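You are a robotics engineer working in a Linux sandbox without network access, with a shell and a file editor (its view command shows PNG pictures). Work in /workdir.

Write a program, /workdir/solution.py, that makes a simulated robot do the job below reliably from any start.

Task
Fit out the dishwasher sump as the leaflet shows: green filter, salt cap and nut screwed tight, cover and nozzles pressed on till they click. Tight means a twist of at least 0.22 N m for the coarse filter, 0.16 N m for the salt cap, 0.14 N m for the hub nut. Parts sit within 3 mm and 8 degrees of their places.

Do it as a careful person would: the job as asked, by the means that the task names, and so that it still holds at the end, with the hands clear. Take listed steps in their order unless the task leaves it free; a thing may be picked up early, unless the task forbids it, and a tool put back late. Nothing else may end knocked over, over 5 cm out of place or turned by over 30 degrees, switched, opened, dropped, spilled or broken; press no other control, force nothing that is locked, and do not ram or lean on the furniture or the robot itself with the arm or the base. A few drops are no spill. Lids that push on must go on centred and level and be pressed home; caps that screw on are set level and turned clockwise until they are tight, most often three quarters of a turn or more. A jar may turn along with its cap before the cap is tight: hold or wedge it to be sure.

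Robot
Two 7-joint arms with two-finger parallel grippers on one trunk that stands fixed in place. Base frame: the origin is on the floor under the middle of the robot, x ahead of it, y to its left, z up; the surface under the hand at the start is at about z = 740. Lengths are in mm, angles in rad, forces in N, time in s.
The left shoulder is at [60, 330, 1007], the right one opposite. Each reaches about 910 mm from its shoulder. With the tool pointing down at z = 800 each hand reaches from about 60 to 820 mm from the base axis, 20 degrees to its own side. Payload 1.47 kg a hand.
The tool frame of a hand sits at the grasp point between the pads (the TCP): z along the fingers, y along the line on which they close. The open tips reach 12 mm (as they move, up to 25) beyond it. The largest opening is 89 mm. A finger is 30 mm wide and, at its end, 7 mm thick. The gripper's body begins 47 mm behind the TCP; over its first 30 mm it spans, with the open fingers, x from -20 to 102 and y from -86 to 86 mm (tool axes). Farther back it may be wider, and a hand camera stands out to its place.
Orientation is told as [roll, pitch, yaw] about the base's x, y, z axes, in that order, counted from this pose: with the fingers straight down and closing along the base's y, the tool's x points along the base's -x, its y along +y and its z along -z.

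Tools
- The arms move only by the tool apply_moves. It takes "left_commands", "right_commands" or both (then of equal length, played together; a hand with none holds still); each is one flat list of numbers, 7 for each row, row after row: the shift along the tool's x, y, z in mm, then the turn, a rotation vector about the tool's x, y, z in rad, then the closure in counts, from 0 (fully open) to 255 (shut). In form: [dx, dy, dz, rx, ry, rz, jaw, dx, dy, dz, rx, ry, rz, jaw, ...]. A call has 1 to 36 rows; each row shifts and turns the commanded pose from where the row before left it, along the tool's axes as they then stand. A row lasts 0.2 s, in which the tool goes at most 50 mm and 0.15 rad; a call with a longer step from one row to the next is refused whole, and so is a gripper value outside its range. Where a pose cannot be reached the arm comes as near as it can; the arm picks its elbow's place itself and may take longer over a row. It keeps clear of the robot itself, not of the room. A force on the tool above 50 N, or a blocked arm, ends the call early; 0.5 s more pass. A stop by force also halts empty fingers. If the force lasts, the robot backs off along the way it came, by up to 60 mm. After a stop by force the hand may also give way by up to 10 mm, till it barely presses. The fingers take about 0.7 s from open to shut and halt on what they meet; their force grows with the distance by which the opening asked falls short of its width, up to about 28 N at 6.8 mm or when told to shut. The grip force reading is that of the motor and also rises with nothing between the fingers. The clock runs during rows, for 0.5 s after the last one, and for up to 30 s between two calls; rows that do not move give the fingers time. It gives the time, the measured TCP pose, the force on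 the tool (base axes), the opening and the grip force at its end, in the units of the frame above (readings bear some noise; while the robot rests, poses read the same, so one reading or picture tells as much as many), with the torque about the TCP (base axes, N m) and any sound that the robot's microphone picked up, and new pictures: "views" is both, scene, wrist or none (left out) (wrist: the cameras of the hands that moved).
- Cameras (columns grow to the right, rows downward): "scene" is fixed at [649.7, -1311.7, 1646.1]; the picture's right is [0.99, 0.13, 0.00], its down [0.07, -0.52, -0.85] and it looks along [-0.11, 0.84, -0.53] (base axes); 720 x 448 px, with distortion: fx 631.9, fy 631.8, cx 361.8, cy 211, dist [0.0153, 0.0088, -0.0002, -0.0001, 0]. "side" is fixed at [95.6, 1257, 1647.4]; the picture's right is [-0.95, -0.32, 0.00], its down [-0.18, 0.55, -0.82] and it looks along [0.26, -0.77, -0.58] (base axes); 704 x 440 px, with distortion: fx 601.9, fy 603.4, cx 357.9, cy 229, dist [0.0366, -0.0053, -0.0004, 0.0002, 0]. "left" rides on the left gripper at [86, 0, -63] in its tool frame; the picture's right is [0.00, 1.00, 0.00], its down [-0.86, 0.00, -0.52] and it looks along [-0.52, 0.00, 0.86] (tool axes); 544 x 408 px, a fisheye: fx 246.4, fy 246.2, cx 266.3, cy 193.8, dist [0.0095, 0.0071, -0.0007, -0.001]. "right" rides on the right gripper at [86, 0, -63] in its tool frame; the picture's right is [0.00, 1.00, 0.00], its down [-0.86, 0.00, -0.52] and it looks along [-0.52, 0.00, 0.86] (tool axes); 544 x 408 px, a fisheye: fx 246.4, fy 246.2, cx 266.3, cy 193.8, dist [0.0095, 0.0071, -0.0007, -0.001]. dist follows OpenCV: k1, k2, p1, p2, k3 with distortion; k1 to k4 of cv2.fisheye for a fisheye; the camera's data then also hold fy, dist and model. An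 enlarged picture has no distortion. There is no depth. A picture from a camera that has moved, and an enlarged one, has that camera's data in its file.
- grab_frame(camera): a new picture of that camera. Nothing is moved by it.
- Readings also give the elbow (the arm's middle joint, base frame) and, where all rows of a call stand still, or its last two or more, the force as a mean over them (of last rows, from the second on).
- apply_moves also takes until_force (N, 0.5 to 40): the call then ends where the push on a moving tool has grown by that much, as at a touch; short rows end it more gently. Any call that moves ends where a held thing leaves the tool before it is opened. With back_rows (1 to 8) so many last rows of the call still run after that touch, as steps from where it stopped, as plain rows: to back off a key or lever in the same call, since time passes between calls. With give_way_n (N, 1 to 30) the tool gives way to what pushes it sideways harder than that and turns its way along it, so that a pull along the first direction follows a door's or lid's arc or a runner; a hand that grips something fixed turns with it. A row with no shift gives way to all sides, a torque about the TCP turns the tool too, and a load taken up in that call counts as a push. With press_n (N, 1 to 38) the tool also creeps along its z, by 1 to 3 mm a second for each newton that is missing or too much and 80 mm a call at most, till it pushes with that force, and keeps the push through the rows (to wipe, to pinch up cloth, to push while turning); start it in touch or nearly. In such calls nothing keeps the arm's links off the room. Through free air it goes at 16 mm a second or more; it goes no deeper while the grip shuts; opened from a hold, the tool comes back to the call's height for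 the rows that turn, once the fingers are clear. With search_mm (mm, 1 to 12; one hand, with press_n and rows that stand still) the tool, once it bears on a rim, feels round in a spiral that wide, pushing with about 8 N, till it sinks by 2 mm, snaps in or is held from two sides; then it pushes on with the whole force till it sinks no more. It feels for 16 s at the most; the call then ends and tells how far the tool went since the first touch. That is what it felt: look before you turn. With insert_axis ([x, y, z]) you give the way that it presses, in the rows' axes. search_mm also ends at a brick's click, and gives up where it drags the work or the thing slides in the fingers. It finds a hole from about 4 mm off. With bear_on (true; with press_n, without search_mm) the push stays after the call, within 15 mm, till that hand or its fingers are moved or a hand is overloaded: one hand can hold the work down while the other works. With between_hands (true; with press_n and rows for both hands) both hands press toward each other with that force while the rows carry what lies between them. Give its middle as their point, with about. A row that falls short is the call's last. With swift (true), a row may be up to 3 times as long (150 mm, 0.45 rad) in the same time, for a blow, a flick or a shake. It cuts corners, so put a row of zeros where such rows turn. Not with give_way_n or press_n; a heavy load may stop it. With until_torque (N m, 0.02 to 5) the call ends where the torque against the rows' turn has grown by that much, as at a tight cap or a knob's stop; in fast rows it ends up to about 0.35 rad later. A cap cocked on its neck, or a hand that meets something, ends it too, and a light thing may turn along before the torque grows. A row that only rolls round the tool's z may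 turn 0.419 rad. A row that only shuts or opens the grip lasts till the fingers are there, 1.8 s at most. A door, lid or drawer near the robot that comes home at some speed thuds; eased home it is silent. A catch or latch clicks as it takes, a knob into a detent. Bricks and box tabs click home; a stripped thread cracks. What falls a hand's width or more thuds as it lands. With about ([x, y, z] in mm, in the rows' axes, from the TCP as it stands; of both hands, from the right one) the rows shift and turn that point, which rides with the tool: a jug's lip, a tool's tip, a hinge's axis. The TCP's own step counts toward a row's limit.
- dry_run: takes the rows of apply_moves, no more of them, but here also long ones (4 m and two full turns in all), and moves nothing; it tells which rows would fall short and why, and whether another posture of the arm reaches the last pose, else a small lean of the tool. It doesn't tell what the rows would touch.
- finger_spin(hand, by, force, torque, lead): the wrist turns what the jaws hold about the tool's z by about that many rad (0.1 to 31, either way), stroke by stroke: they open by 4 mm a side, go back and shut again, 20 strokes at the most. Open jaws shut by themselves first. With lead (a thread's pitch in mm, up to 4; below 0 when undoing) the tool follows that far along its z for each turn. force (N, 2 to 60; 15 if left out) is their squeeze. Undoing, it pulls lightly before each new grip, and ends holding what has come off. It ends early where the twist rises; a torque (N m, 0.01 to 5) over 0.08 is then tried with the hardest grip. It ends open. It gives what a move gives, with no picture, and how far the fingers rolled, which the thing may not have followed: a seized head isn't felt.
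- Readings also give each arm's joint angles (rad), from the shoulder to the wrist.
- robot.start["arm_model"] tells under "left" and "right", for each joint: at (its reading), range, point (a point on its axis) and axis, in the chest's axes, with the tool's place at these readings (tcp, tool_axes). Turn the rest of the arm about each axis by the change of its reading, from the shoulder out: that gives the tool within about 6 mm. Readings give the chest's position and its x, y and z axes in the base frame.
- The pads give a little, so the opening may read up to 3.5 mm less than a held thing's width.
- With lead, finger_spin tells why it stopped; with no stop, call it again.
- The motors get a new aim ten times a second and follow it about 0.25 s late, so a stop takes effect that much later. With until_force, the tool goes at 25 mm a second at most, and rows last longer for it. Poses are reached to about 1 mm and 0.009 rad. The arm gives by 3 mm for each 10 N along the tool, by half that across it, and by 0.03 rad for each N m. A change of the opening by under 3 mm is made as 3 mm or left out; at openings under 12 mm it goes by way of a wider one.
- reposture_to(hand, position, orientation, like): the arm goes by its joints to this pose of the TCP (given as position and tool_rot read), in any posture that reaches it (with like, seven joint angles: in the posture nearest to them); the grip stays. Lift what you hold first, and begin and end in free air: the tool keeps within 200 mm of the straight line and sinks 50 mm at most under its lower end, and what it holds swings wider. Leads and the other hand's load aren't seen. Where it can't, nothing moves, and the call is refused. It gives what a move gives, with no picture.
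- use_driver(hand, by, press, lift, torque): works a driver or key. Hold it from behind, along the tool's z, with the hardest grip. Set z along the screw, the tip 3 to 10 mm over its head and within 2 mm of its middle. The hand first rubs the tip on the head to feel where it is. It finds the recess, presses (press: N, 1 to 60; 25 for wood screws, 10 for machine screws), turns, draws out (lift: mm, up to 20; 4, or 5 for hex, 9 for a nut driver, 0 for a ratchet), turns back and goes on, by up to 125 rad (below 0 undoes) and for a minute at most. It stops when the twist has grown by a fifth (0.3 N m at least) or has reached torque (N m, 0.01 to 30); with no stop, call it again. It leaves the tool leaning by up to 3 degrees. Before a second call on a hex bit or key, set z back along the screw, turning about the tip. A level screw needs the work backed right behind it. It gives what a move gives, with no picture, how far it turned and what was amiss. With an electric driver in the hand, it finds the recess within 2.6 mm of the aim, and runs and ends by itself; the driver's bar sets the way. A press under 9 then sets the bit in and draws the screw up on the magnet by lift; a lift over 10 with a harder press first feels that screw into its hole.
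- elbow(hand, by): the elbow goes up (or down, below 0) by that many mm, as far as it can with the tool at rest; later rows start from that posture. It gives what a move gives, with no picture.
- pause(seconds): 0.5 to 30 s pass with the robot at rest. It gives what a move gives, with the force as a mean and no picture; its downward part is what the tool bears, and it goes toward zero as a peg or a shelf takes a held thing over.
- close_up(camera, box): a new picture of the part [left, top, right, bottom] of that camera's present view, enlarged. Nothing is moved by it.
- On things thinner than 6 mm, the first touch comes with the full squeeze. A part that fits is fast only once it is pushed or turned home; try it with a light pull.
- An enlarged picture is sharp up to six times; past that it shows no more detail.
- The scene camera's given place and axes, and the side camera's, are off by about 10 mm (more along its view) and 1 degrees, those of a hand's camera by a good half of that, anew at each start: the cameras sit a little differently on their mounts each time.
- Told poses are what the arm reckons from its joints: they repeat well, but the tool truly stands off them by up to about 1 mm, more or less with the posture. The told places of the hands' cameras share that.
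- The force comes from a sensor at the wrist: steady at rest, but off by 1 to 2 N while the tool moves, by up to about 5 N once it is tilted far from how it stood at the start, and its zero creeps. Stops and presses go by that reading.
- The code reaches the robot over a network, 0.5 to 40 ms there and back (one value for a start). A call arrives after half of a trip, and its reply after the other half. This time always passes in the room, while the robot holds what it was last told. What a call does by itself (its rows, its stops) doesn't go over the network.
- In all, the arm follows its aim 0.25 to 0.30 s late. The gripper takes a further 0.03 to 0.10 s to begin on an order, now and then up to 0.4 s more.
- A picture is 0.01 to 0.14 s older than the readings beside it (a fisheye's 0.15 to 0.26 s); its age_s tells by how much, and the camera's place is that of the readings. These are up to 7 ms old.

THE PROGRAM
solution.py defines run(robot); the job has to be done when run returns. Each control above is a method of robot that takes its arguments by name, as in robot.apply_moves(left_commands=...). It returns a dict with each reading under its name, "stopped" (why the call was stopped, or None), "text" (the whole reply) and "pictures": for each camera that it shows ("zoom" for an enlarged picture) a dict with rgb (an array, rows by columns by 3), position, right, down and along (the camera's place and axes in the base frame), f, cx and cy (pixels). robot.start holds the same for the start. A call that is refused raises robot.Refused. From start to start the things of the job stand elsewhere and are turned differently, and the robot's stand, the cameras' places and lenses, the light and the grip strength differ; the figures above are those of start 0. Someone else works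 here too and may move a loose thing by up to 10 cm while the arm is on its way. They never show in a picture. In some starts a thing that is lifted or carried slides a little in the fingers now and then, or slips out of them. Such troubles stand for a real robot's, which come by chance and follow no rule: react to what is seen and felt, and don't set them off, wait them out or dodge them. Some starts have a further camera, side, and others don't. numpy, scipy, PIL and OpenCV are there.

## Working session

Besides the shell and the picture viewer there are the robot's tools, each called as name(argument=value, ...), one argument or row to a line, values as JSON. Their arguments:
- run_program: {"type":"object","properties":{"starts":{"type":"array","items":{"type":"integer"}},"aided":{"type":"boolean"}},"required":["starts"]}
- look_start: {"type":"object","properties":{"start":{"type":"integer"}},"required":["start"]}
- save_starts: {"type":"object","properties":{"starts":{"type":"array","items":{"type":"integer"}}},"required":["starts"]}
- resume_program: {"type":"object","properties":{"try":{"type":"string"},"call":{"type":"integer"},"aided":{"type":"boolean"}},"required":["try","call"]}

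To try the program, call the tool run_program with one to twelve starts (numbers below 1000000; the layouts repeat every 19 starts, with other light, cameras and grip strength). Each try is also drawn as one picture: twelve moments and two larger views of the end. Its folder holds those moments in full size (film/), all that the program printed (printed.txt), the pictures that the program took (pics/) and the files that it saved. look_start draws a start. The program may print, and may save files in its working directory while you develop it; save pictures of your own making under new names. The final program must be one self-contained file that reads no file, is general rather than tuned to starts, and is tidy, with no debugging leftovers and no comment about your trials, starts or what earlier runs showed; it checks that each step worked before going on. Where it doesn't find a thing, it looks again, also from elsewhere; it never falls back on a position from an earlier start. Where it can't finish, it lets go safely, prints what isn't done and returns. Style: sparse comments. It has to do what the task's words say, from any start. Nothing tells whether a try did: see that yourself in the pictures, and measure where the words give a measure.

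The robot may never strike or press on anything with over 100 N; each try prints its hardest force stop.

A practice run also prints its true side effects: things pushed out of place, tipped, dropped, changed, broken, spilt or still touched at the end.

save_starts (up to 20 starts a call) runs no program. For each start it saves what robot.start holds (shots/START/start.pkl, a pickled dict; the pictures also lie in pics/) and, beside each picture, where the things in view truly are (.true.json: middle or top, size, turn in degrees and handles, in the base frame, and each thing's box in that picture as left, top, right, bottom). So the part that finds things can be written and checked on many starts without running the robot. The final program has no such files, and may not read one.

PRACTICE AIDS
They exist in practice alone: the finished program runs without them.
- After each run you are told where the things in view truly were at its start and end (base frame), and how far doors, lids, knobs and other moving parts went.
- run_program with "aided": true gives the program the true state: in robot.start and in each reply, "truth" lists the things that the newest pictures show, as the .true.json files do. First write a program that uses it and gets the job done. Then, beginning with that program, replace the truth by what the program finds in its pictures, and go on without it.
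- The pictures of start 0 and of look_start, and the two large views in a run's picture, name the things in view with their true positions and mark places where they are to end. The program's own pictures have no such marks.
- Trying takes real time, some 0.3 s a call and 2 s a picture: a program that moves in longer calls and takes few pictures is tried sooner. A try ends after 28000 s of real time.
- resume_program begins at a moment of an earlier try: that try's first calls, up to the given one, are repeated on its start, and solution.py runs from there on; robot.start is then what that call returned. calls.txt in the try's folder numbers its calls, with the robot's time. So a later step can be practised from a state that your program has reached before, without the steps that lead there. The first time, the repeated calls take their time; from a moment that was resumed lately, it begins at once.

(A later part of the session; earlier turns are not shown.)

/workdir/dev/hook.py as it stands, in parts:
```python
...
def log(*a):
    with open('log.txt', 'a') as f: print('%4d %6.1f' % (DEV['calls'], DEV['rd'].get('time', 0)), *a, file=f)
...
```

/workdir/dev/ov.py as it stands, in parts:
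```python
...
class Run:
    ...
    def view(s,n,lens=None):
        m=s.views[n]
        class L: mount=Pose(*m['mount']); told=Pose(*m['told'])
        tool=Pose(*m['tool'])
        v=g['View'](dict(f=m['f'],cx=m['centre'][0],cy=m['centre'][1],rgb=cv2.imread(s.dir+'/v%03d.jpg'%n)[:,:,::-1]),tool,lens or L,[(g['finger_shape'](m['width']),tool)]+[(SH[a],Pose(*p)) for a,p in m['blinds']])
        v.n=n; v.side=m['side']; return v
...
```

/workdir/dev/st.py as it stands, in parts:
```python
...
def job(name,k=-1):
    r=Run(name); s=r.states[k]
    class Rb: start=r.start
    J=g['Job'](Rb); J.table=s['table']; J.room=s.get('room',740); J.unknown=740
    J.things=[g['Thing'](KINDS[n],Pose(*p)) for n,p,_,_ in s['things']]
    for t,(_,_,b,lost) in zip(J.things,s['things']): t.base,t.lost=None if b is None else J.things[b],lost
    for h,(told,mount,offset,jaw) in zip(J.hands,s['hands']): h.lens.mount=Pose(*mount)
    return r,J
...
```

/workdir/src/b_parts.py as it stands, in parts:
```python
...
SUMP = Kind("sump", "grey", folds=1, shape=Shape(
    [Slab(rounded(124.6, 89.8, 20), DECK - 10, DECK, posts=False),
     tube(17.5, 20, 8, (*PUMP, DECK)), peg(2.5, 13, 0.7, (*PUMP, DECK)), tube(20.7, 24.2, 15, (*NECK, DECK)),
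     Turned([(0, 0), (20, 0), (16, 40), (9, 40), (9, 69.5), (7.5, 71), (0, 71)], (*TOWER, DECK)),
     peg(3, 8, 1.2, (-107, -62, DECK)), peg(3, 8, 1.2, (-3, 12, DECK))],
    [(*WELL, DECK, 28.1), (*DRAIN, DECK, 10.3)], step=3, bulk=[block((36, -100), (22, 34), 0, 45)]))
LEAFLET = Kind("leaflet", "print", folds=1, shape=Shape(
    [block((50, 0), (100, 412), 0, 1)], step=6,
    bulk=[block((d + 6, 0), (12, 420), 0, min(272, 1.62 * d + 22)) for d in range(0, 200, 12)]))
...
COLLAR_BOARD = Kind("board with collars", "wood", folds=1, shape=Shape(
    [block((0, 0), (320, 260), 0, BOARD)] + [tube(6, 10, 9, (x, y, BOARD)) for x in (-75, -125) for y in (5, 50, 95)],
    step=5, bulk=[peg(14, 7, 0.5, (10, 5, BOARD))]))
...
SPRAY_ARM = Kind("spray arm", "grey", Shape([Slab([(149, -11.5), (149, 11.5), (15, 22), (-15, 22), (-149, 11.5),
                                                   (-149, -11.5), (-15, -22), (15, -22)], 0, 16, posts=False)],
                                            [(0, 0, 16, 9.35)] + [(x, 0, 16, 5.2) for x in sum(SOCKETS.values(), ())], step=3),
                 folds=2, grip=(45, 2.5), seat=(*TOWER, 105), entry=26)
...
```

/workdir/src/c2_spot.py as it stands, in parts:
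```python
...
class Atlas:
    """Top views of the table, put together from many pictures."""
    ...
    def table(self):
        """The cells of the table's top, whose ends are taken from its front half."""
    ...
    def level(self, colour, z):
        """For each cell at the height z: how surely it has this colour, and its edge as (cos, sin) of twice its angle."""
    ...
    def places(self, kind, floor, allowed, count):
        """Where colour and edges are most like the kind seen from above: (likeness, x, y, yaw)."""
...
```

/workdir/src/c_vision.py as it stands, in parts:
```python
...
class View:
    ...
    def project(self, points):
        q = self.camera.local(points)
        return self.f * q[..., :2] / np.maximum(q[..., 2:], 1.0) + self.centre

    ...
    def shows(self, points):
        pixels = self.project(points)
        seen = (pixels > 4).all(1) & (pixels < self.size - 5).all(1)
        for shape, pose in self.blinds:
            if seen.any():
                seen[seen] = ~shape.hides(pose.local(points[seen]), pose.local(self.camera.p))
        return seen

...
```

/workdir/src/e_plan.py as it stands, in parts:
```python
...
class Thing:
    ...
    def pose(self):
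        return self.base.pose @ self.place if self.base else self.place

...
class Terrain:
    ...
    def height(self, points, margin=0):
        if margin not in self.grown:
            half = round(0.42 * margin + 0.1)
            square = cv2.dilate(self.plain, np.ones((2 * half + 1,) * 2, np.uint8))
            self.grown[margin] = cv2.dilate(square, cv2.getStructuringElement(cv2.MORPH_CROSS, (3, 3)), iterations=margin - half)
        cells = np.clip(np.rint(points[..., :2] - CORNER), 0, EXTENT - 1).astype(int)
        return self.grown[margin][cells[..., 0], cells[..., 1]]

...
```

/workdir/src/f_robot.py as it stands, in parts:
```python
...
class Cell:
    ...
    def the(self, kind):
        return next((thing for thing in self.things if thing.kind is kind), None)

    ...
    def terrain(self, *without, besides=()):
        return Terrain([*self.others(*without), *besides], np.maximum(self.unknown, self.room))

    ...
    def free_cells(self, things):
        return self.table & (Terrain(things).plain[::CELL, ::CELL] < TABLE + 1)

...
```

View /tmp/o2.png

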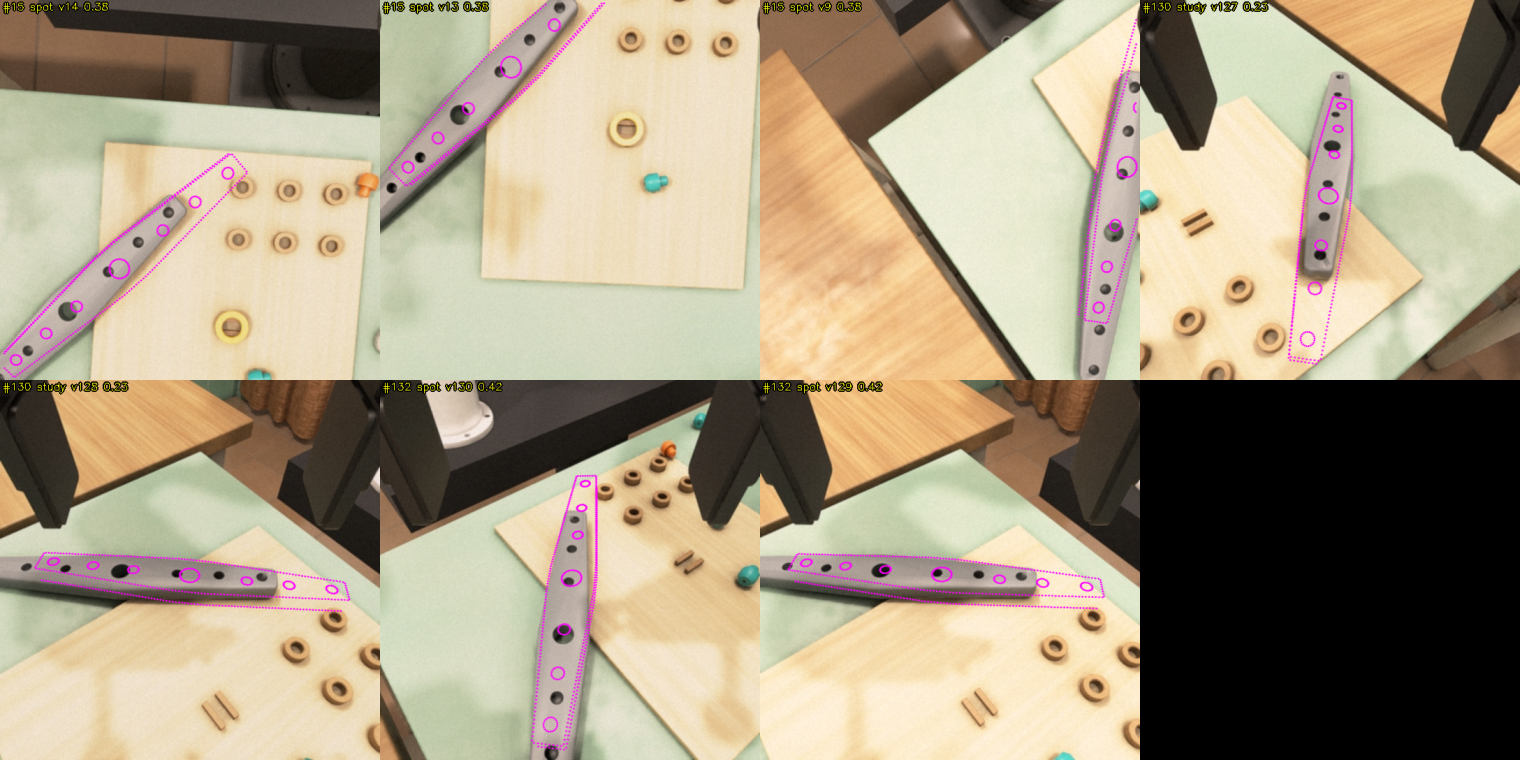

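View /tmp/o3.png

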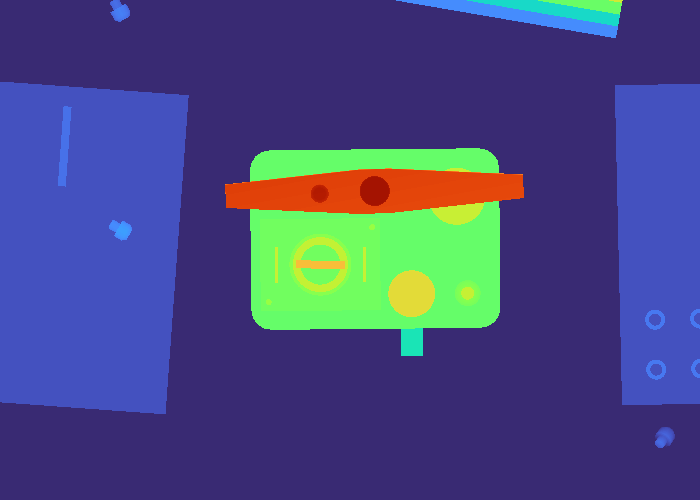

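```bash
cd /workdir && cat > /tmp/d3.py <<'E'
from st import *
r,J=job('047_start60',0)
views=[r.view(i) for i in range(18)]
for v in views:
    v.lens.mount=J.hands[v.side=='right'].lens.mount
atlas=Atlas(views)
share,cos,sin=atlas.level('grey',764)
im=np.dstack([share*255,np.hypot(cos,sin)*255,J.table*80.]).clip(0,255).astype(np.uint8)[::-1,::-1]
cv2.imwrite('/tmp/o.png',cv2.resize(im,None,fx=1.6,fy=1.6))
print(atlas.places(SPRAY_ARM,748,J.free_cells([J.the(SUMP),J.the(LEAFLET)]),4))
print(atlas.places(SPRAY_ARM,740,J.free_cells([J.the(SUMP),J.the(LEAFLET)]),4))
print(atlas.ys[J.table.any(0)][[0,-1]],atlas.xs[J.table.any(1)][[0,-1]])
E
./py /tmp/d3.py; for s in 59 63 74 69; do grep -E "SETBACK in [a-z_]* (no free|the bearing)" -B7 runs/047_start$s/log.txt | cut -c1-220 | head -9; echo; done
```

```text
[(0.6883354187011719, np.int64(404), np.int64(-368), 2.3660013675689697), (0.49475017189979553, np.int64(270), np.int64(-288), 1.5639671087265015), (0.4313811659812927, np.int64(884), np.int64(148), 1.2832551002502441), (0.3574739694595337, np.int64(404), np.int64(-104), 3.087832450866699)]
[(0.705124020576477, np.int64(404), np.int64(-370), 2.3660013675689697), (0.5027378797531128, np.int64(268), np.int64(-280), 1.5639671087265015), (0.4459279477596283, np.int64(886), np.int64(148), 1.2832551002502441), (0.345973938703537, np.int64(402), np.int64(-106), 3.087832450866699)]
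[-370  664] [238 896]
 222  342.0    REFUSED reposture_to it found no way there; nothing moved [ 1.11  0.6   0.15  0.94 -0.45  1.21 -2.36] [ 1.18 -0.   -0.    1.96 -1.2   0.6   1.5 ] [ 363.48  210.41 1121.6 ]
 223  343.8       . r apply 2  [ 379.7  298.7 1146.5] F [ 0.4  0.5 -1.2] Tz -0.03 w 24.4 
 224  343.8    REFUSED reposture_to it found no way there; nothing moved [ 1.11  0.57  0.16  0.93 -0.44  1.26 -2.38] [ 1.18 -0.02 -0.    1.93 -1.13  0.62  1.41] [ 363.48  210.41 1146.6 ]
 225  344.9       . r apply 2  [ 373.8  285.7 1170.1] F [ 0.3  0.8 -1.2] Tz -0.04 w 24.4 
 226  344.9    REFUSED reposture_to it found no way there; nothing moved [ 1.11  0.53  0.17  0.92 -0.43  1.31 -2.39] [ 1.19 -0.03 -0.    1.88 -1.06  0.65  1.33] [ 363.48  210.41 1171.6 ]
 227  346.0       . r apply 2  [ 368.1  270.8 1196.6] F [ 0.1  0.6 -0.9] Tz -0.05 w 24.4 
 228  346.0    REFUSED reposture_to it found no way there; nothing moved [ 1.11  0.49  0.17  0.9  -0.43  1.36 -2.41] [ 1.2  -0.04 -0.    1.83 -1.    0.69  1.26] [ 363.48  210.41 1196.6 ]
 228  346.0   ! SETBACK in put_down no free way was found for the right hand
 228  346.0   ! SETBACK in dislodge no free way was found for the right hand

 924 1194.3    REFUSED reposture_to it found no way there; nothing moved [ 1.    0.76  0.65  0.66 -0.89  1.91 -1.92] [ 1.59 -0.02 -0.    2.19 -1.41  1.69  2.19] [ 303.76   62.85 1109.69]
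 925 1195.5       . r apply 2  [ 367.4  209.4 1127.2] F [-0.9  0.6  0.5] Tz -0.01 w 17.6 right hand out of reach, approached as far as the arm can: row 1 (row 1: the arm is stretched; short by 8.0 mm and 0.0 rad)
 926 1197.0       . r apply 1  [ 364.5  198.2 1134.8] F [-0.7  0.8  0.4] Tz -0.03 w 17.6 
 927 1197.0    REFUSED reposture_to it found no way there; nothing moved [ 1.08  0.72  0.43  0.61 -0.74  1.93 -1.98] [ 1.59 -0.05 -0.    2.16 -1.41  1.7   2.13] [ 303.76   62.85 1134.69]
 928 1198.0       . r apply 2  [ 363.9  198.2 1143. ] F [-0.8  0.5  0.4] Tz -0.01 w 17.6 right hand out of reach, approached as far as the arm can: row 1 (row 1: the arm is stretched; short by 16.0 mm and 0.0 rad)
 929 1198.9       . r apply 1  [ 359.4  184.8 1160.8] F [-1.1  0.6  0.9] Tz -0.01 w 17.6 
 930 1198.9    REFUSED reposture_to it found no way there; nothing moved [ 1.15  0.7   0.27  0.54 -0.66  1.97 -2.05] [ 1.59 -0.08 -0.    2.13 -1.42  1.71  2.07] [ 303.76   62.85 1159.69]
 930 1198.9   ! SETBACK in plug no free way was found for the right hand

1094 1494.7    REFUSED reposture_to it found no way there; nothing moved [-0.26  0.18  0.03  1.95  1.5   1.54 -2.13] [ 1.11  0.54 -0.    1.46 -1.5   1.56  2.01] [ 548.    102.02 1109.34]
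1095 1495.7       . r apply 2  [ 599.6 -207.3 1134.4] F [ 0.2 -0.1 -0.1] Tz 0.01 w 17.6 
1096 1495.7    REFUSED reposture_to it found no way there; nothing moved [-0.26  0.15  0.03  1.93  1.5   1.54 -2.07] [ 1.11  0.52 -0.    1.44 -1.5   1.56  1.96] [ 548.    102.02 1134.34]
1097 1496.7       . r apply 2  [ 599.7 -207.2 1159.6] F [0.2 0.  0.1] Tz 0.02 w 17.6 
1098 1496.7    REFUSED reposture_to it found no way there; nothing moved [-0.26  0.13  0.03  1.89  1.49  1.55 -2.01] [ 1.11  0.5  -0.    1.4  -1.5   1.56  1.91] [ 548.    102.02 1159.34]
1099 1497.7       . r apply 2  [ 600.  -207.1 1184.3] F [-0.3 -0.2 -0.1] Tz -0.05 w 17.6 
1100 1497.7    REFUSED reposture_to it found no way there; nothing moved [-0.26  0.11  0.03  1.86  1.49  1.55 -1.96] [ 1.11  0.49 -0.    1.36 -1.5   1.57  1.85] [ 548.    102.02 1184.34]
1100 1497.7   ! SETBACK in plug no free way was found for the right hand

 600  768.8       . r repos 0  [ 512.6 -337.3  819.3] F [ 0.2 -0.9 -0.1] Tz 0.0 w 46.3 
 601  771.2       . r apply 9 {'until_force': 6} [ 513.3 -338.6  779.4] F [ 0.6 -1.   0. ] Tz 0.01 w 46.3 
 603  772.3     fit#103 pick bearing ring v [103] score 0.72 [ 513.4  -339.85  754.93] tilt 1.1>108 yaw -1.9 moved [-0.11  0.2  -0.06] [ 0.62  0.27 -0.14]
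 604  773.5       . r apply 1  [ 513.2 -338.6  779.4] F [ 0.5 -1.   0. ] Tz 0.01 w 32.1 
 605  774.8       . r apply 4  [ 512.9 -337.4  814.8] F [ 0.4 -0.9 -0.1] Tz 0.0 w 32.1 
 607  775.9     fit#104 check_grip bearing ring v [104] score 0.70 [ 512.79 -338.34  790.28] tilt 0.5>54 yaw -1.9 moved [-0.3   0.32  0.25] [ 0.73  0.71 -0.01]
 607  775.9 > insert right
 607  775.9   ! SETBACK in insert the bearing ring can't be fitted with this grip
```

View /tmp/o.png

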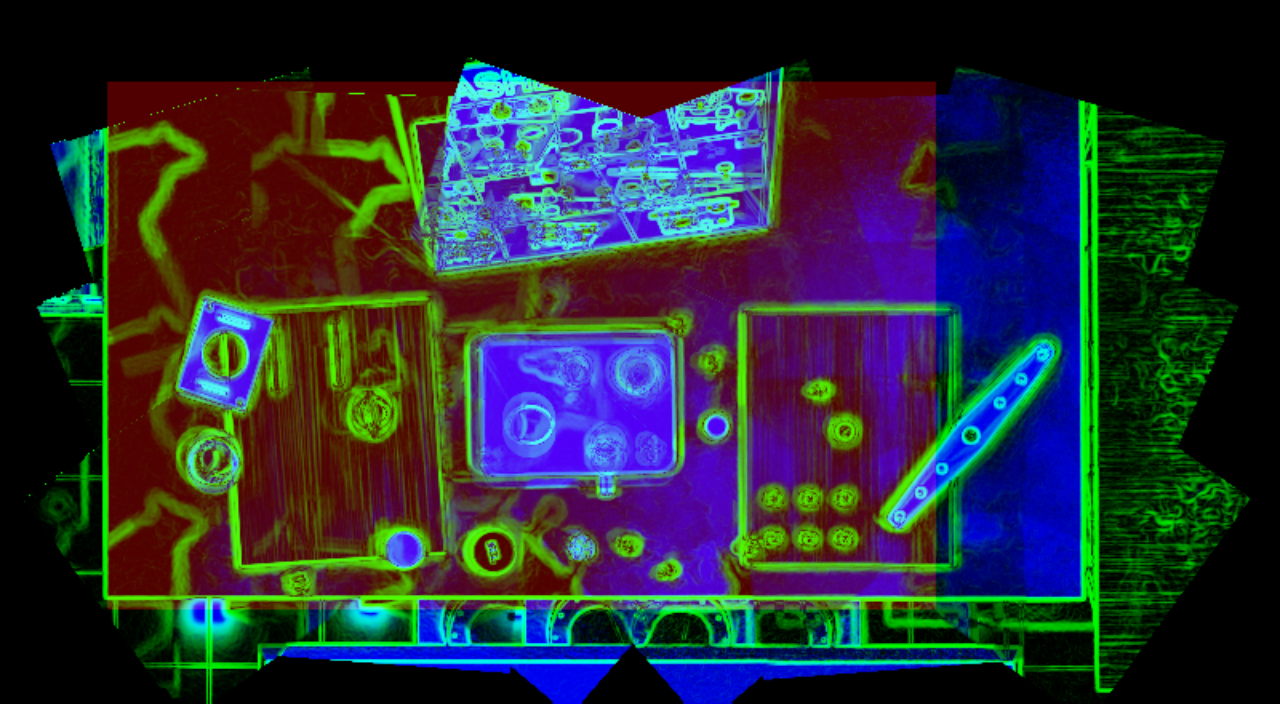

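```bash
cd /workdir && cat > /tmp/d4.py <<'E'
from st import *
import os
np.set_printoptions(precision=2,suppress=True,linewidth=200,floatmode='fixed')
for d in sorted(glob.glob('runs/04[3467]_*')):
    if not os.path.exists(d+'/dev.pkl'): continue
    try: r,J=job(d[5:],0)
    except Exception: continue
    ter=J.terrain(); out=[]
    xs,ys=np.meshgrid(np.arange(130,900,6),np.arange(-700,700,6),indexing='ij')
    P=np.c_[xs.ravel(),ys.ravel(),0*xs.ravel()].astype(float); hi=ter.height(P,15); h=ter.height(P)
    sump=J.the(SUMP); fx=J.the(COLLAR_BOARD).pose.p[0]
    sets=dict(table=(hi<741)&(np.abs(P[:,1]-sump.pose.p[1])<480)&(np.abs(P[:,0]-fx)<150),wood=(np.abs(hi-748)<.5)&(np.abs(h-748)<.5),grey=(np.abs(hi-800)<.5)&(np.abs(h-800)<.5))
    P[:,2]=h
    for side in (0,1):
        row=[]
        for name,m in sets.items():
            vals=[]
            for n in range(9*side,9*side+9):
                v=r.view(n); v.lens.mount=J.hands[side].lens.mount
                Q=P[m]; Q=Q[v.shows(Q)]
                if len(Q)<25: continue
                t=np.log(cv2.GaussianBlur(v.rgb.astype(np.float32),(0,0),1.5)+8)[tuple(np.rint(v.project(Q)).astype(int).T[::-1])]
                vals.append([np.median(t[:,1]-t[:,0]),np.median(t[:,1]-t[:,2]),np.exp(np.median(t[:,1]))-8])
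            vals=np.array(vals) if vals else np.zeros((1,3))
            row.append('%s %s'%(name[0],np.median(vals,0)[:2])+(' ±%s L%d'%(np.ptp(vals[:,:2],axis=0)/2,np.median(vals[:,2])) if name=='table' else ''))
        out.append(' '.join(row))
    print(d[-2:],' | '.join(out))
E
./py /tmp/d4.py
```

```text
39 t [0.09 0.11] ±[0.07 0.08] L235 w [-0.00  0.14] g [-0.03  0.03] | t [0.10 0.17] ±[0.01 0.00] L153 w [-0.17  0.28] g [-0.06  0.04]
41 t [0.17 0.20] ±[0.01 0.01] L185 w [-0.02  0.24] g [-0.00  0.07] | t [0.12 0.22] ±[0.00 0.00] L171 w [-0.16  0.33] g [-0.05  0.09]
42 t [0.13 0.17] ±[0.02 0.03] L239 w [-0.00  0.25] g [-0.02  0.07] | t [0.15 0.18] ±[0.01 0.03] L194 w [-0.07  0.27] g [0.01 0.06]
44 t [0.10 0.16] ±[0.01 0.03] L205 w [-0.03  0.16] g [-0.05  0.04] | t [0.19 0.13] ±[0.01 0.01] L209 w [-0.03  0.22] g [ 0.05 -0.00]
45 t [0.13 0.15] ±[0.02 0.02] L208 w [-0.03  0.20] g [-0.03  0.03] | t [0.10 0.17] ±[0.02 0.05] L195 w [-0.10  0.27] g [-0.04  0.07]
46 t [0.18 0.13] ±[0.04 0.01] L167 w [-0.06  0.21] g [0.02 0.01] | t [0.16 0.15] ±[0.00 0.00] L206 w [-0.10  0.25] g [0.01 0.01]
47 t [0.15 0.10] ±[0.06 0.04] L230 w [0.01 0.21] g [0.05 0.03] | t [0.10 0.10] ±[0.01 0.00] L228 w [0.01 0.13] g [0.01 0.05]
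48 t [0.11 0.12] ±[0.05 0.02] L193 w [0.00 0.13] g [0.01 0.03] | t [0.08 0.13] ±[0.02 0.02] L230 w [-0.06  0.22] g [-0.03  0.03]
49 t [0.10 0.17] ±[0.04 0.04] L219 w [-0.00  0.19] g [-0.04  0.05] | t [0.16 0.16] ±[0.00 0.00] L178 w [-0.03  0.19] g [0.01 0.04]
50 t [0.12 0.16] ±[0.05 0.03] L240 w [-0.00  0.20] g [-0.03  0.06] | t [0.15 0.12] ±[0.01 0.01] L208 w [-0.07  0.20] g [ 0.00 -0.01]
51 t [0.19 0.10] ±[0.04 0.03] L236 w [0.01 0.09] g [0.04 0.01] | t [0.12 0.16] ±[0.01 0.02] L202 w [-0.07  0.23] g [-0.02  0.04]
52 t [0.08 0.19] ±[0.01 0.01] L210 w [-0.09  0.29] g [-0.05  0.08] | t [0.11 0.13] ±[0.01 0.02] L229 w [-0.03  0.20] g [-0.01  0.03]
53 t [0.15 0.19] ±[0.01 0.03] L191 w [-0.06  0.29] g [-0.00  0.07] | t [0.10 0.22] ±[0.00 0.00] L229 w [-0.07  0.33] g [-0.05  0.10]
54 t [0.14 0.11] ±[0.02 0.02] L202 w [-0.00  0.11] g [-0.02 -0.02] | t [0.16 0.02] ±[0.06 0.02] L253 w [-0.00  0.14] g [ 0.07 -0.04]
57 t [0.04 0.19] ±[0.02 0.02] L219 w [-0.08  0.31] g [-0.11  0.08] | t [0.14 0.10] ±[0.00 0.00] L216 w [-0.04  0.19] g [0.01 0.00]
58 t [0.16 0.13] ±[0.03 0.03] L221 w [0.00 0.14] g [0.03 0.01] | t [0.14 0.15] ±[0.01 0.01] L202 w [-0.09  0.26] g [-0.01  0.03]
59 t [0.13 0.07] ±[0.04 0.03] L236 w [-0.02  0.14] g [ 0.02 -0.01] | t [0.08 0.09] ±[0.01 0.01] L234 w [-0.04  0.14] g [-0.02  0.01]
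60 t [0.03 0.15] ±[0.05 0.06] L223 w [-0.10  0.25] g [-0.08  0.07] | t [0.02 0.11] ±[0.02 0.03] L199 w [-0.06  0.13] g [-0.06  0.05]
61 t [0.12 0.16] ±[0.04 0.04] L203 w [-0.04  0.20] g [-0.02  0.05] | t [0.16 0.14] ±[0.00 0.01] L222 w [-0.04  0.23] g [0.01 0.01]
62 t [0.14 0.11] ±[0.04 0.05] L229 w [-0.01  0.13] g [0.02 0.01] | t [0.11 0.10] ±[0.04 0.04] L224 w [-0.01  0.11] g [0.01 0.02]
63 t [0.14 0.14] ±[0.01 0.02] L199 w [-0.05  0.17] g [0.00 0.02] | t [0.15 0.15] ±[0.01 0.01] L201 w [-0.07  0.24] g [0.01 0.02]
69 t [0.07 0.14] ±[0.02 0.02] L228 w [-0.09  0.23] g [-0.05  0.05] | t [0.05 0.15] ±[0.01 0.02] L198 w [-0.06  0.22] g [-0.05  0.08]
74 t [0.13 0.18] ±[0.02 0.03] L211 w [-0.04  0.25] g [-0.00  0.07] | t [0.10 0.20] ±[0.01 0.01] L217 w [-0.13  0.30] g [-0.04  0.09]
75 t [0.11 0.16] ±[0.02 0.03] L209 w [0.01 0.11] g [-0.01  0.05] | t [0.13 0.18] ±[0.00 0.01] L182 w [-0.11  0.29] g [-0.02  0.06]
```

```bash
cd /workdir && for d in runs/04[467]_*; do awk -v d=$d '/REFUSED/{n++; next} /repos/{if(n){print d, "ok after", n}; n=0} /SETBACK/{if(n)print d, "FAILED after", n; n=0}' $d/log.txt; done | cut -c6- | sort | uniq -c | awk '{printf "%s; ", $0}' | tr -s ' '; echo; grep -nE "SETBACK" runs/047_start61/log.txt; grep -E "SETBACK" -B9 runs/047_start61/log.txt | grep -vE "check_grip.*score 0\.[012]" | cut -c1-200
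```

```text
 2 044_start44 FAILED after 1; 1 044_start46 FAILED after 1; 6 044_start48 FAILED after 1; 1 044_start50 FAILED after 1; 1 047_start59 FAILED after 17; 1 047_start61 ok after 1; 1 047_start63 FAILED after 12; 1 047_start74 FAILED after 5; 1 047_start74 ok after 5; 1 047_start75 ok after 6; 
139: 143  251.2   ! SETBACK in pick the teal nozzle is no longer where it was
140: 143  251.2   ! SETBACK in bring_out the teal nozzle is no longer where it was
1000: 944 1313.2   ! SETBACK in pick the fingers met something beside the teal nozzle
1001: 944 1313.2   ! SETBACK in dislodge the fingers met something beside the teal nozzle
1095:1012 1422.5   ! SETBACK in pick the teal nozzle is no longer where it was
 138  230.2     fit#28 settle teal nozzle v [33, 34] score 0.75 [ 644.19 -273.08  757.48] tilt 89.9>-24 yaw 58.4 moved [-0.01  0.01  0.49] [-0.02 -0.05 -0.01]
 138  230.2 < study True cpu 0.9
 138  230.2 > detour teal nozzle 
 138  230.2 < detour <right cost 0.1 [ 656.5  -278.62  774.96] tilt 0.0>-0 yaw 155.8 w 18+12 q [ 0.09  0.67 -0.    1.67 -0.    0.8   0.51]> <right cost 0.0 [520.    42.52 767.46] tilt 0.1>90 yaw -90.0
 138  230.2 > pick teal nozzle <right cost 0.1 [ 656.5  -278.62  774.96] tilt 0.0>-0 yaw 155.8 w 18+12 q [ 0.09  0.67 -0.    1.67 -0.    0.8   0.51]>
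 139  245.2       . r apply 1  [ 659.6 -271.9  821.9] F [-0.2 -0.1  0. ] Tz 0.01 w 30.4 
 140  247.7       . r repos 0  [ 656.1 -279.   814.7] F [-0.2  0.1  0.2] Tz 0.0 w 30.4 
 141  250.1       . r apply 9 {'until_force': 6} [ 656.4 -279.   774.7] F [-0.2 -0.1  0.2] Tz 0.0 w 30.4 
 143  251.2     fit#29 pick teal nozzle v [35] score 0.08 [ 643.04 -272.21  757.52] tilt 89.9>-22 yaw 58.2 moved [-1.01  1.18  0.04] [-0.   -0.01  1.79]
 143  251.2   ! SETBACK in pick the teal nozzle is no longer where it was
 143  251.2   ! SETBACK in bring_out the teal nozzle is no longer where it was
--
 941 1302.9 > settings  teal nozzle
 941 1302.9 < settings  cpu 0.6
 941 1302.9 > dislodge teal nozzle 
 941 1302.9 > detour teal nozzle 
 941 1302.9 < detour <right cost 2.8 [ 568.19 -324.21  775.06] tilt 0.2>-121 yaw 148.5 w 22+12 q [ 0.03  0.42 -0.02  2.09  0.02  0.63  0.54]> <right cost 1.8 [ 580.   -466.    775.41] tilt 0.0>0 yaw 9
 941 1302.9 > pick teal nozzle <right cost 2.8 [ 568.19 -324.21  775.06] tilt 0.2>-121 yaw 148.5 w 22+12 q [ 0.03  0.42 -0.02  2.09  0.02  0.63  0.54]>
 942 1308.8       . r apply 1  [ 560.7 -333.2  822.3] F [-0.2  0.   0. ] Tz 0.0 w 34.3 
 943 1310.7       . r repos 0  [ 567.8 -324.7  814.7] F [-0.3  0.  -0.1] Tz 0.01 w 34.3 
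 944 1313.2       . r apply 9 {'until_force': 6} [ 567.9 -324.6  781.9] F [0.  0.2 0.6] Tz 0.0 w 34.3 stopped in row 9 (right hand): the force on the tool changed by as much as was asked; the commande
 944 1313.2   ! SETBACK in pick the fingers met something beside the teal nozzle
 944 1313.2   ! SETBACK in dislodge the fingers met something beside the teal nozzle
--
1007 1410.8     fit#180 study teal nozzle v [175, 176] score 0.68 [ 577.77 -462.03  747.1 ] tilt 40.5>-12 yaw -32.0 moved [ 4.25 -3.74 -3.72] [-31.32 -40.77  10.08]
1007 1410.8 < study True cpu 1.2
1007 1410.8 > settings  teal nozzle
1007 1410.8 < settings  cpu 0.6
1007 1410.8 > pick teal nozzle <right cost 1.5 [ 583.12 -458.14  779.22] tilt 47.4>147 yaw 166.7 w 18+12 q [-0.21  0.4  -0.    2.23 -2.36  0.38  2.41]>
1008 1413.7       . r apply 1  [ 584.2 -450.6  823.6] F [-0.5  0.1 -0.3] Tz 0.0 w 30.7 
1009 1418.8       . r repos 0  [ 595.2 -461.9  814. ] F [-0.2  0.1 -0.3] Tz 0.0 w 30.7 
1010 1421.3       . r apply 10 {'until_force': 6} [ 582.9 -458.4  778.8] F [-0.9  0.2  0.9] Tz 0.0 w 30.7 
1012 1422.5     fit#181 pick teal nozzle v [177] score 0.24 [ 579.3  -461.46  746.93] tilt 40.5>-12 yaw -32.4 moved [ 1.52  0.52 -0.17] [ 0.01  0.02 -0.36]
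1012 1422.5   ! SETBACK in pick the teal nozzle is no longer where it was
```

```bash
cd /workdir && sed -n 985,1112p runs/047_start61/log.txt | grep -E "fit#|SETBACK|> (pick|put|unload|search)" | cut -c1-200 | awk '!/check_grip/ || c++<3'; ./py dev/ov.py 047_start61 /tmp/o.png -c 5 -s 300 v166-179
```

```text
 941 1302.9     fit#153 study teal nozzle v [162, 163] score 1.03 [ 557.36 -330.35  757.54] tilt 89.2>58 yaw -18.8 moved [ 0.27  1.27 -0.05] [-20.39 -36.     0.55]
 941 1302.9     fit#154 settle teal nozzle v [162, 163] score 0.65 [ 557.36 -330.41  757.61] tilt 89.8>59 yaw -28.2 moved [-0.02 -0.04  0.67] [ 0.17 -0.1   0.16]
 941 1302.9 > pick teal nozzle <right cost 2.8 [ 568.19 -324.21  775.06] tilt 0.2>-121 yaw 148.5 w 22+12 q [ 0.03  0.42 -0.02  2.09  0.02  0.63  0.54]>
 944 1313.2   ! SETBACK in pick the fingers met something beside the teal nozzle
 944 1313.2   ! SETBACK in dislodge the fingers met something beside the teal nozzle
 952 1326.6     fit#155 regain sump v [164, 165] score 0.52 [647.83 -99.1  739.88] tilt 0.0>171 yaw 177.0 moved [ 0.13 -0.06 -0.23] [-0.01 -0.05 -0.  ]
 952 1326.6     fit#156 sight_arm spray arm v [164, 165] score 0.35 [ 645.93 -146.9   844.89] tilt 1.7>-63 yaw -4.0 moved [ 0.7  -0.08  0.01] [1.53 0.73 2.19]
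 952 1326.6     fit#157 sight_arm spray arm v [164, 165] score 0.61 [ 645.71 -146.66  845.01] tilt 1.4>-93 yaw -2.9 moved [0.37 0.17 0.13] [ 1.38 -0.07 -0.19]
 959 1336.0     fit#158 study teal nozzle v [166, 167] score 1.12 [ 556.62 -330.48  757.77] tilt 90.3>58 yaw -37.0 moved [-0.64 -0.14  0.06] [-0.42  0.24 -0.63]
 959 1336.0     fit#159 settle teal nozzle v [166, 167] score 0.73 [ 556.63 -330.49  757.71] tilt 90.1>58 yaw -33.8 moved [ 0.   -0.01  0.7 ] [-0.09  0.05  0.  ]
 959 1336.0 > pick teal nozzle <right cost 4.1 [ 567.57 -324.33  775.1 ] tilt 0.1>58 yaw 147.9 w 22+6 q [ 0.01  0.42 -0.    2.09 -0.    0.63  0.57]>
 964 1347.3     fit#160 pick teal nozzle v [168] score 0.85 [ 557.29 -330.21  757.78] tilt 90.1>57 yaw -34.8 moved [0.8  0.19 0.07] [-0.01  0.   -0.83]
 966 1349.8 > put_down right <right cost 3.0 [ 577.   -465.2   775.41] tilt 0.0>-71 yaw 60.0 w 22+6 q [-0.26  0.49 -0.    1.98 -0.    0.67  1.84]>
 977 1366.2     fit#161 study teal nozzle v [169, 170] score 0.64 [ 579.74 -459.71  746.69] tilt 40.0>-98 yaw -103.1 moved [-2.18 -6.02 -1.94] [-48.07 -22.52 -62.96]
 977 1366.2     fit#162 study teal nozzle v [169, 170] score 0.66 [ 579.55 -460.51  745.97] tilt 35.3>-99 yaw -87.6 moved [-2.35 -6.1  -2.11] [-46.59 -35.37 -56.43]
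 977 1366.2 > pick teal nozzle <right cost 0.9 [ 581.19 -461.84  778.69] tilt 50.9>74 yaw 80.5 w 18+12 q [ 0.06  0.74 -0.    1.69 -0.87  1.26  2.36]>
 985 1379.5     fit#163 pick teal nozzle v [171] score 0.33 [ 579.8  -460.88  745.86] tilt 35.3>-101 yaw -89.5 moved [ 0.01 -0.33 -0.12] [ 0.04 -0.09 -2.01]
 989 1383.3     fit#164 check_grip teal nozzle v [172] score 0.24 [ 574.91 -471.94  777.88] tilt 37.4>-88 yaw -89.6 moved [-1.49  0.45  0.87] [2.67 6.12 4.29]
 989 1383.3     fit#165 check_grip teal nozzle v [172] score 0.26 [ 578.76 -474.63  792.99] tilt 30.5>-99 yaw -90.1 moved [ 1.23 -1.07 16.73] [-4.53  1.6   0.36]
 989 1383.3     fit#166 check_grip teal nozzle v [172] score 0.26 [ 578.97 -472.87  774.  ] tilt 34.2>-96 yaw -89.6 moved [1.76 0.04 0.35] [-0.64  2.71  1.74]
 990 1384.8 > unload right
 990 1384.8 > put_down right <right cost 1.9 [ 596.35 -463.8   780.39] tilt 14.0>44 yaw 150.2 w 23+12 q [-0.18  0.62 -0.    1.73 -0.24  0.96  0.49]>
1001 1401.0     fit#177 regain sump v [173, 174] score 0.44 [647.79 -99.26 739.69] tilt 0.1>119 yaw 177.0 moved [-0.12 -0.01 -0.18] [-0.09 -0.05 -0.04]
1001 1401.0     fit#178 sight_arm spray arm v [173, 174] score 0.60 [ 645.54 -147.23  845.2 ] tilt 0.5>-106 yaw -3.0 moved [ 0.26 -0.11  0.5 ] [ 0.53 -0.15 -0.02]
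1007 1410.8     fit#179 study teal nozzle v [175, 176] score 0.64 [ 575.39 -463.03  750.19] tilt 55.0>-3 yaw -16.9 moved [ 3.88 -3.8  -2.7 ] [-17.53 -31.47  23.23]
1007 1410.8     fit#180 study teal nozzle v [175, 176] score 0.68 [ 577.77 -462.03  747.1 ] tilt 40.5>-12 yaw -32.0 moved [ 4.25 -3.74 -3.72] [-31.32 -40.77  10.08]
1007 1410.8 > pick teal nozzle <right cost 1.5 [ 583.12 -458.14  779.22] tilt 47.4>147 yaw 166.7 w 18+12 q [-0.21  0.4  -0.    2.23 -2.36  0.38  2.41]>
1012 1422.5     fit#181 pick teal nozzle v [177] score 0.24 [ 579.3  -461.46  746.93] tilt 40.5>-12 yaw -32.4 moved [ 1.52  0.52 -0.17] [ 0.01  0.02 -0.36]
1012 1422.5   ! SETBACK in pick the teal nozzle is no longer where it was
1022 1440.3     fit#182 regain sump v [178, 179] score 0.50 [647.83 -99.21 739.83] tilt 0.1>152 yaw 177.0 moved [-0.03  0.09  0.13] [-0.02 -0.05  0.06]
1022 1440.3     fit#183 sight_arm spray arm v [178, 179] score 0.59 [ 645.59 -146.76  845.15] tilt 1.3>-92 yaw -2.9 moved [0.23 0.2  0.33] [ 1.27 -0.05  0.02]
1028 1449.7     fit#184 study teal nozzle v [180, 181] score 1.13 [ 578.32 -475.31  757.35] tilt 89.6>52 yaw -21.6 moved [ 0.25 -3.1   1.94] [-4.7  53.67 65.98]
1028 1449.7     fit#185 settle teal nozzle v [180, 181] score 0.72 [ 578.31 -475.32  757.4 ] tilt 89.9>52 yaw -32.0 moved [-0.01 -0.01  0.42] [ 0.1  -0.08  0.04]
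```

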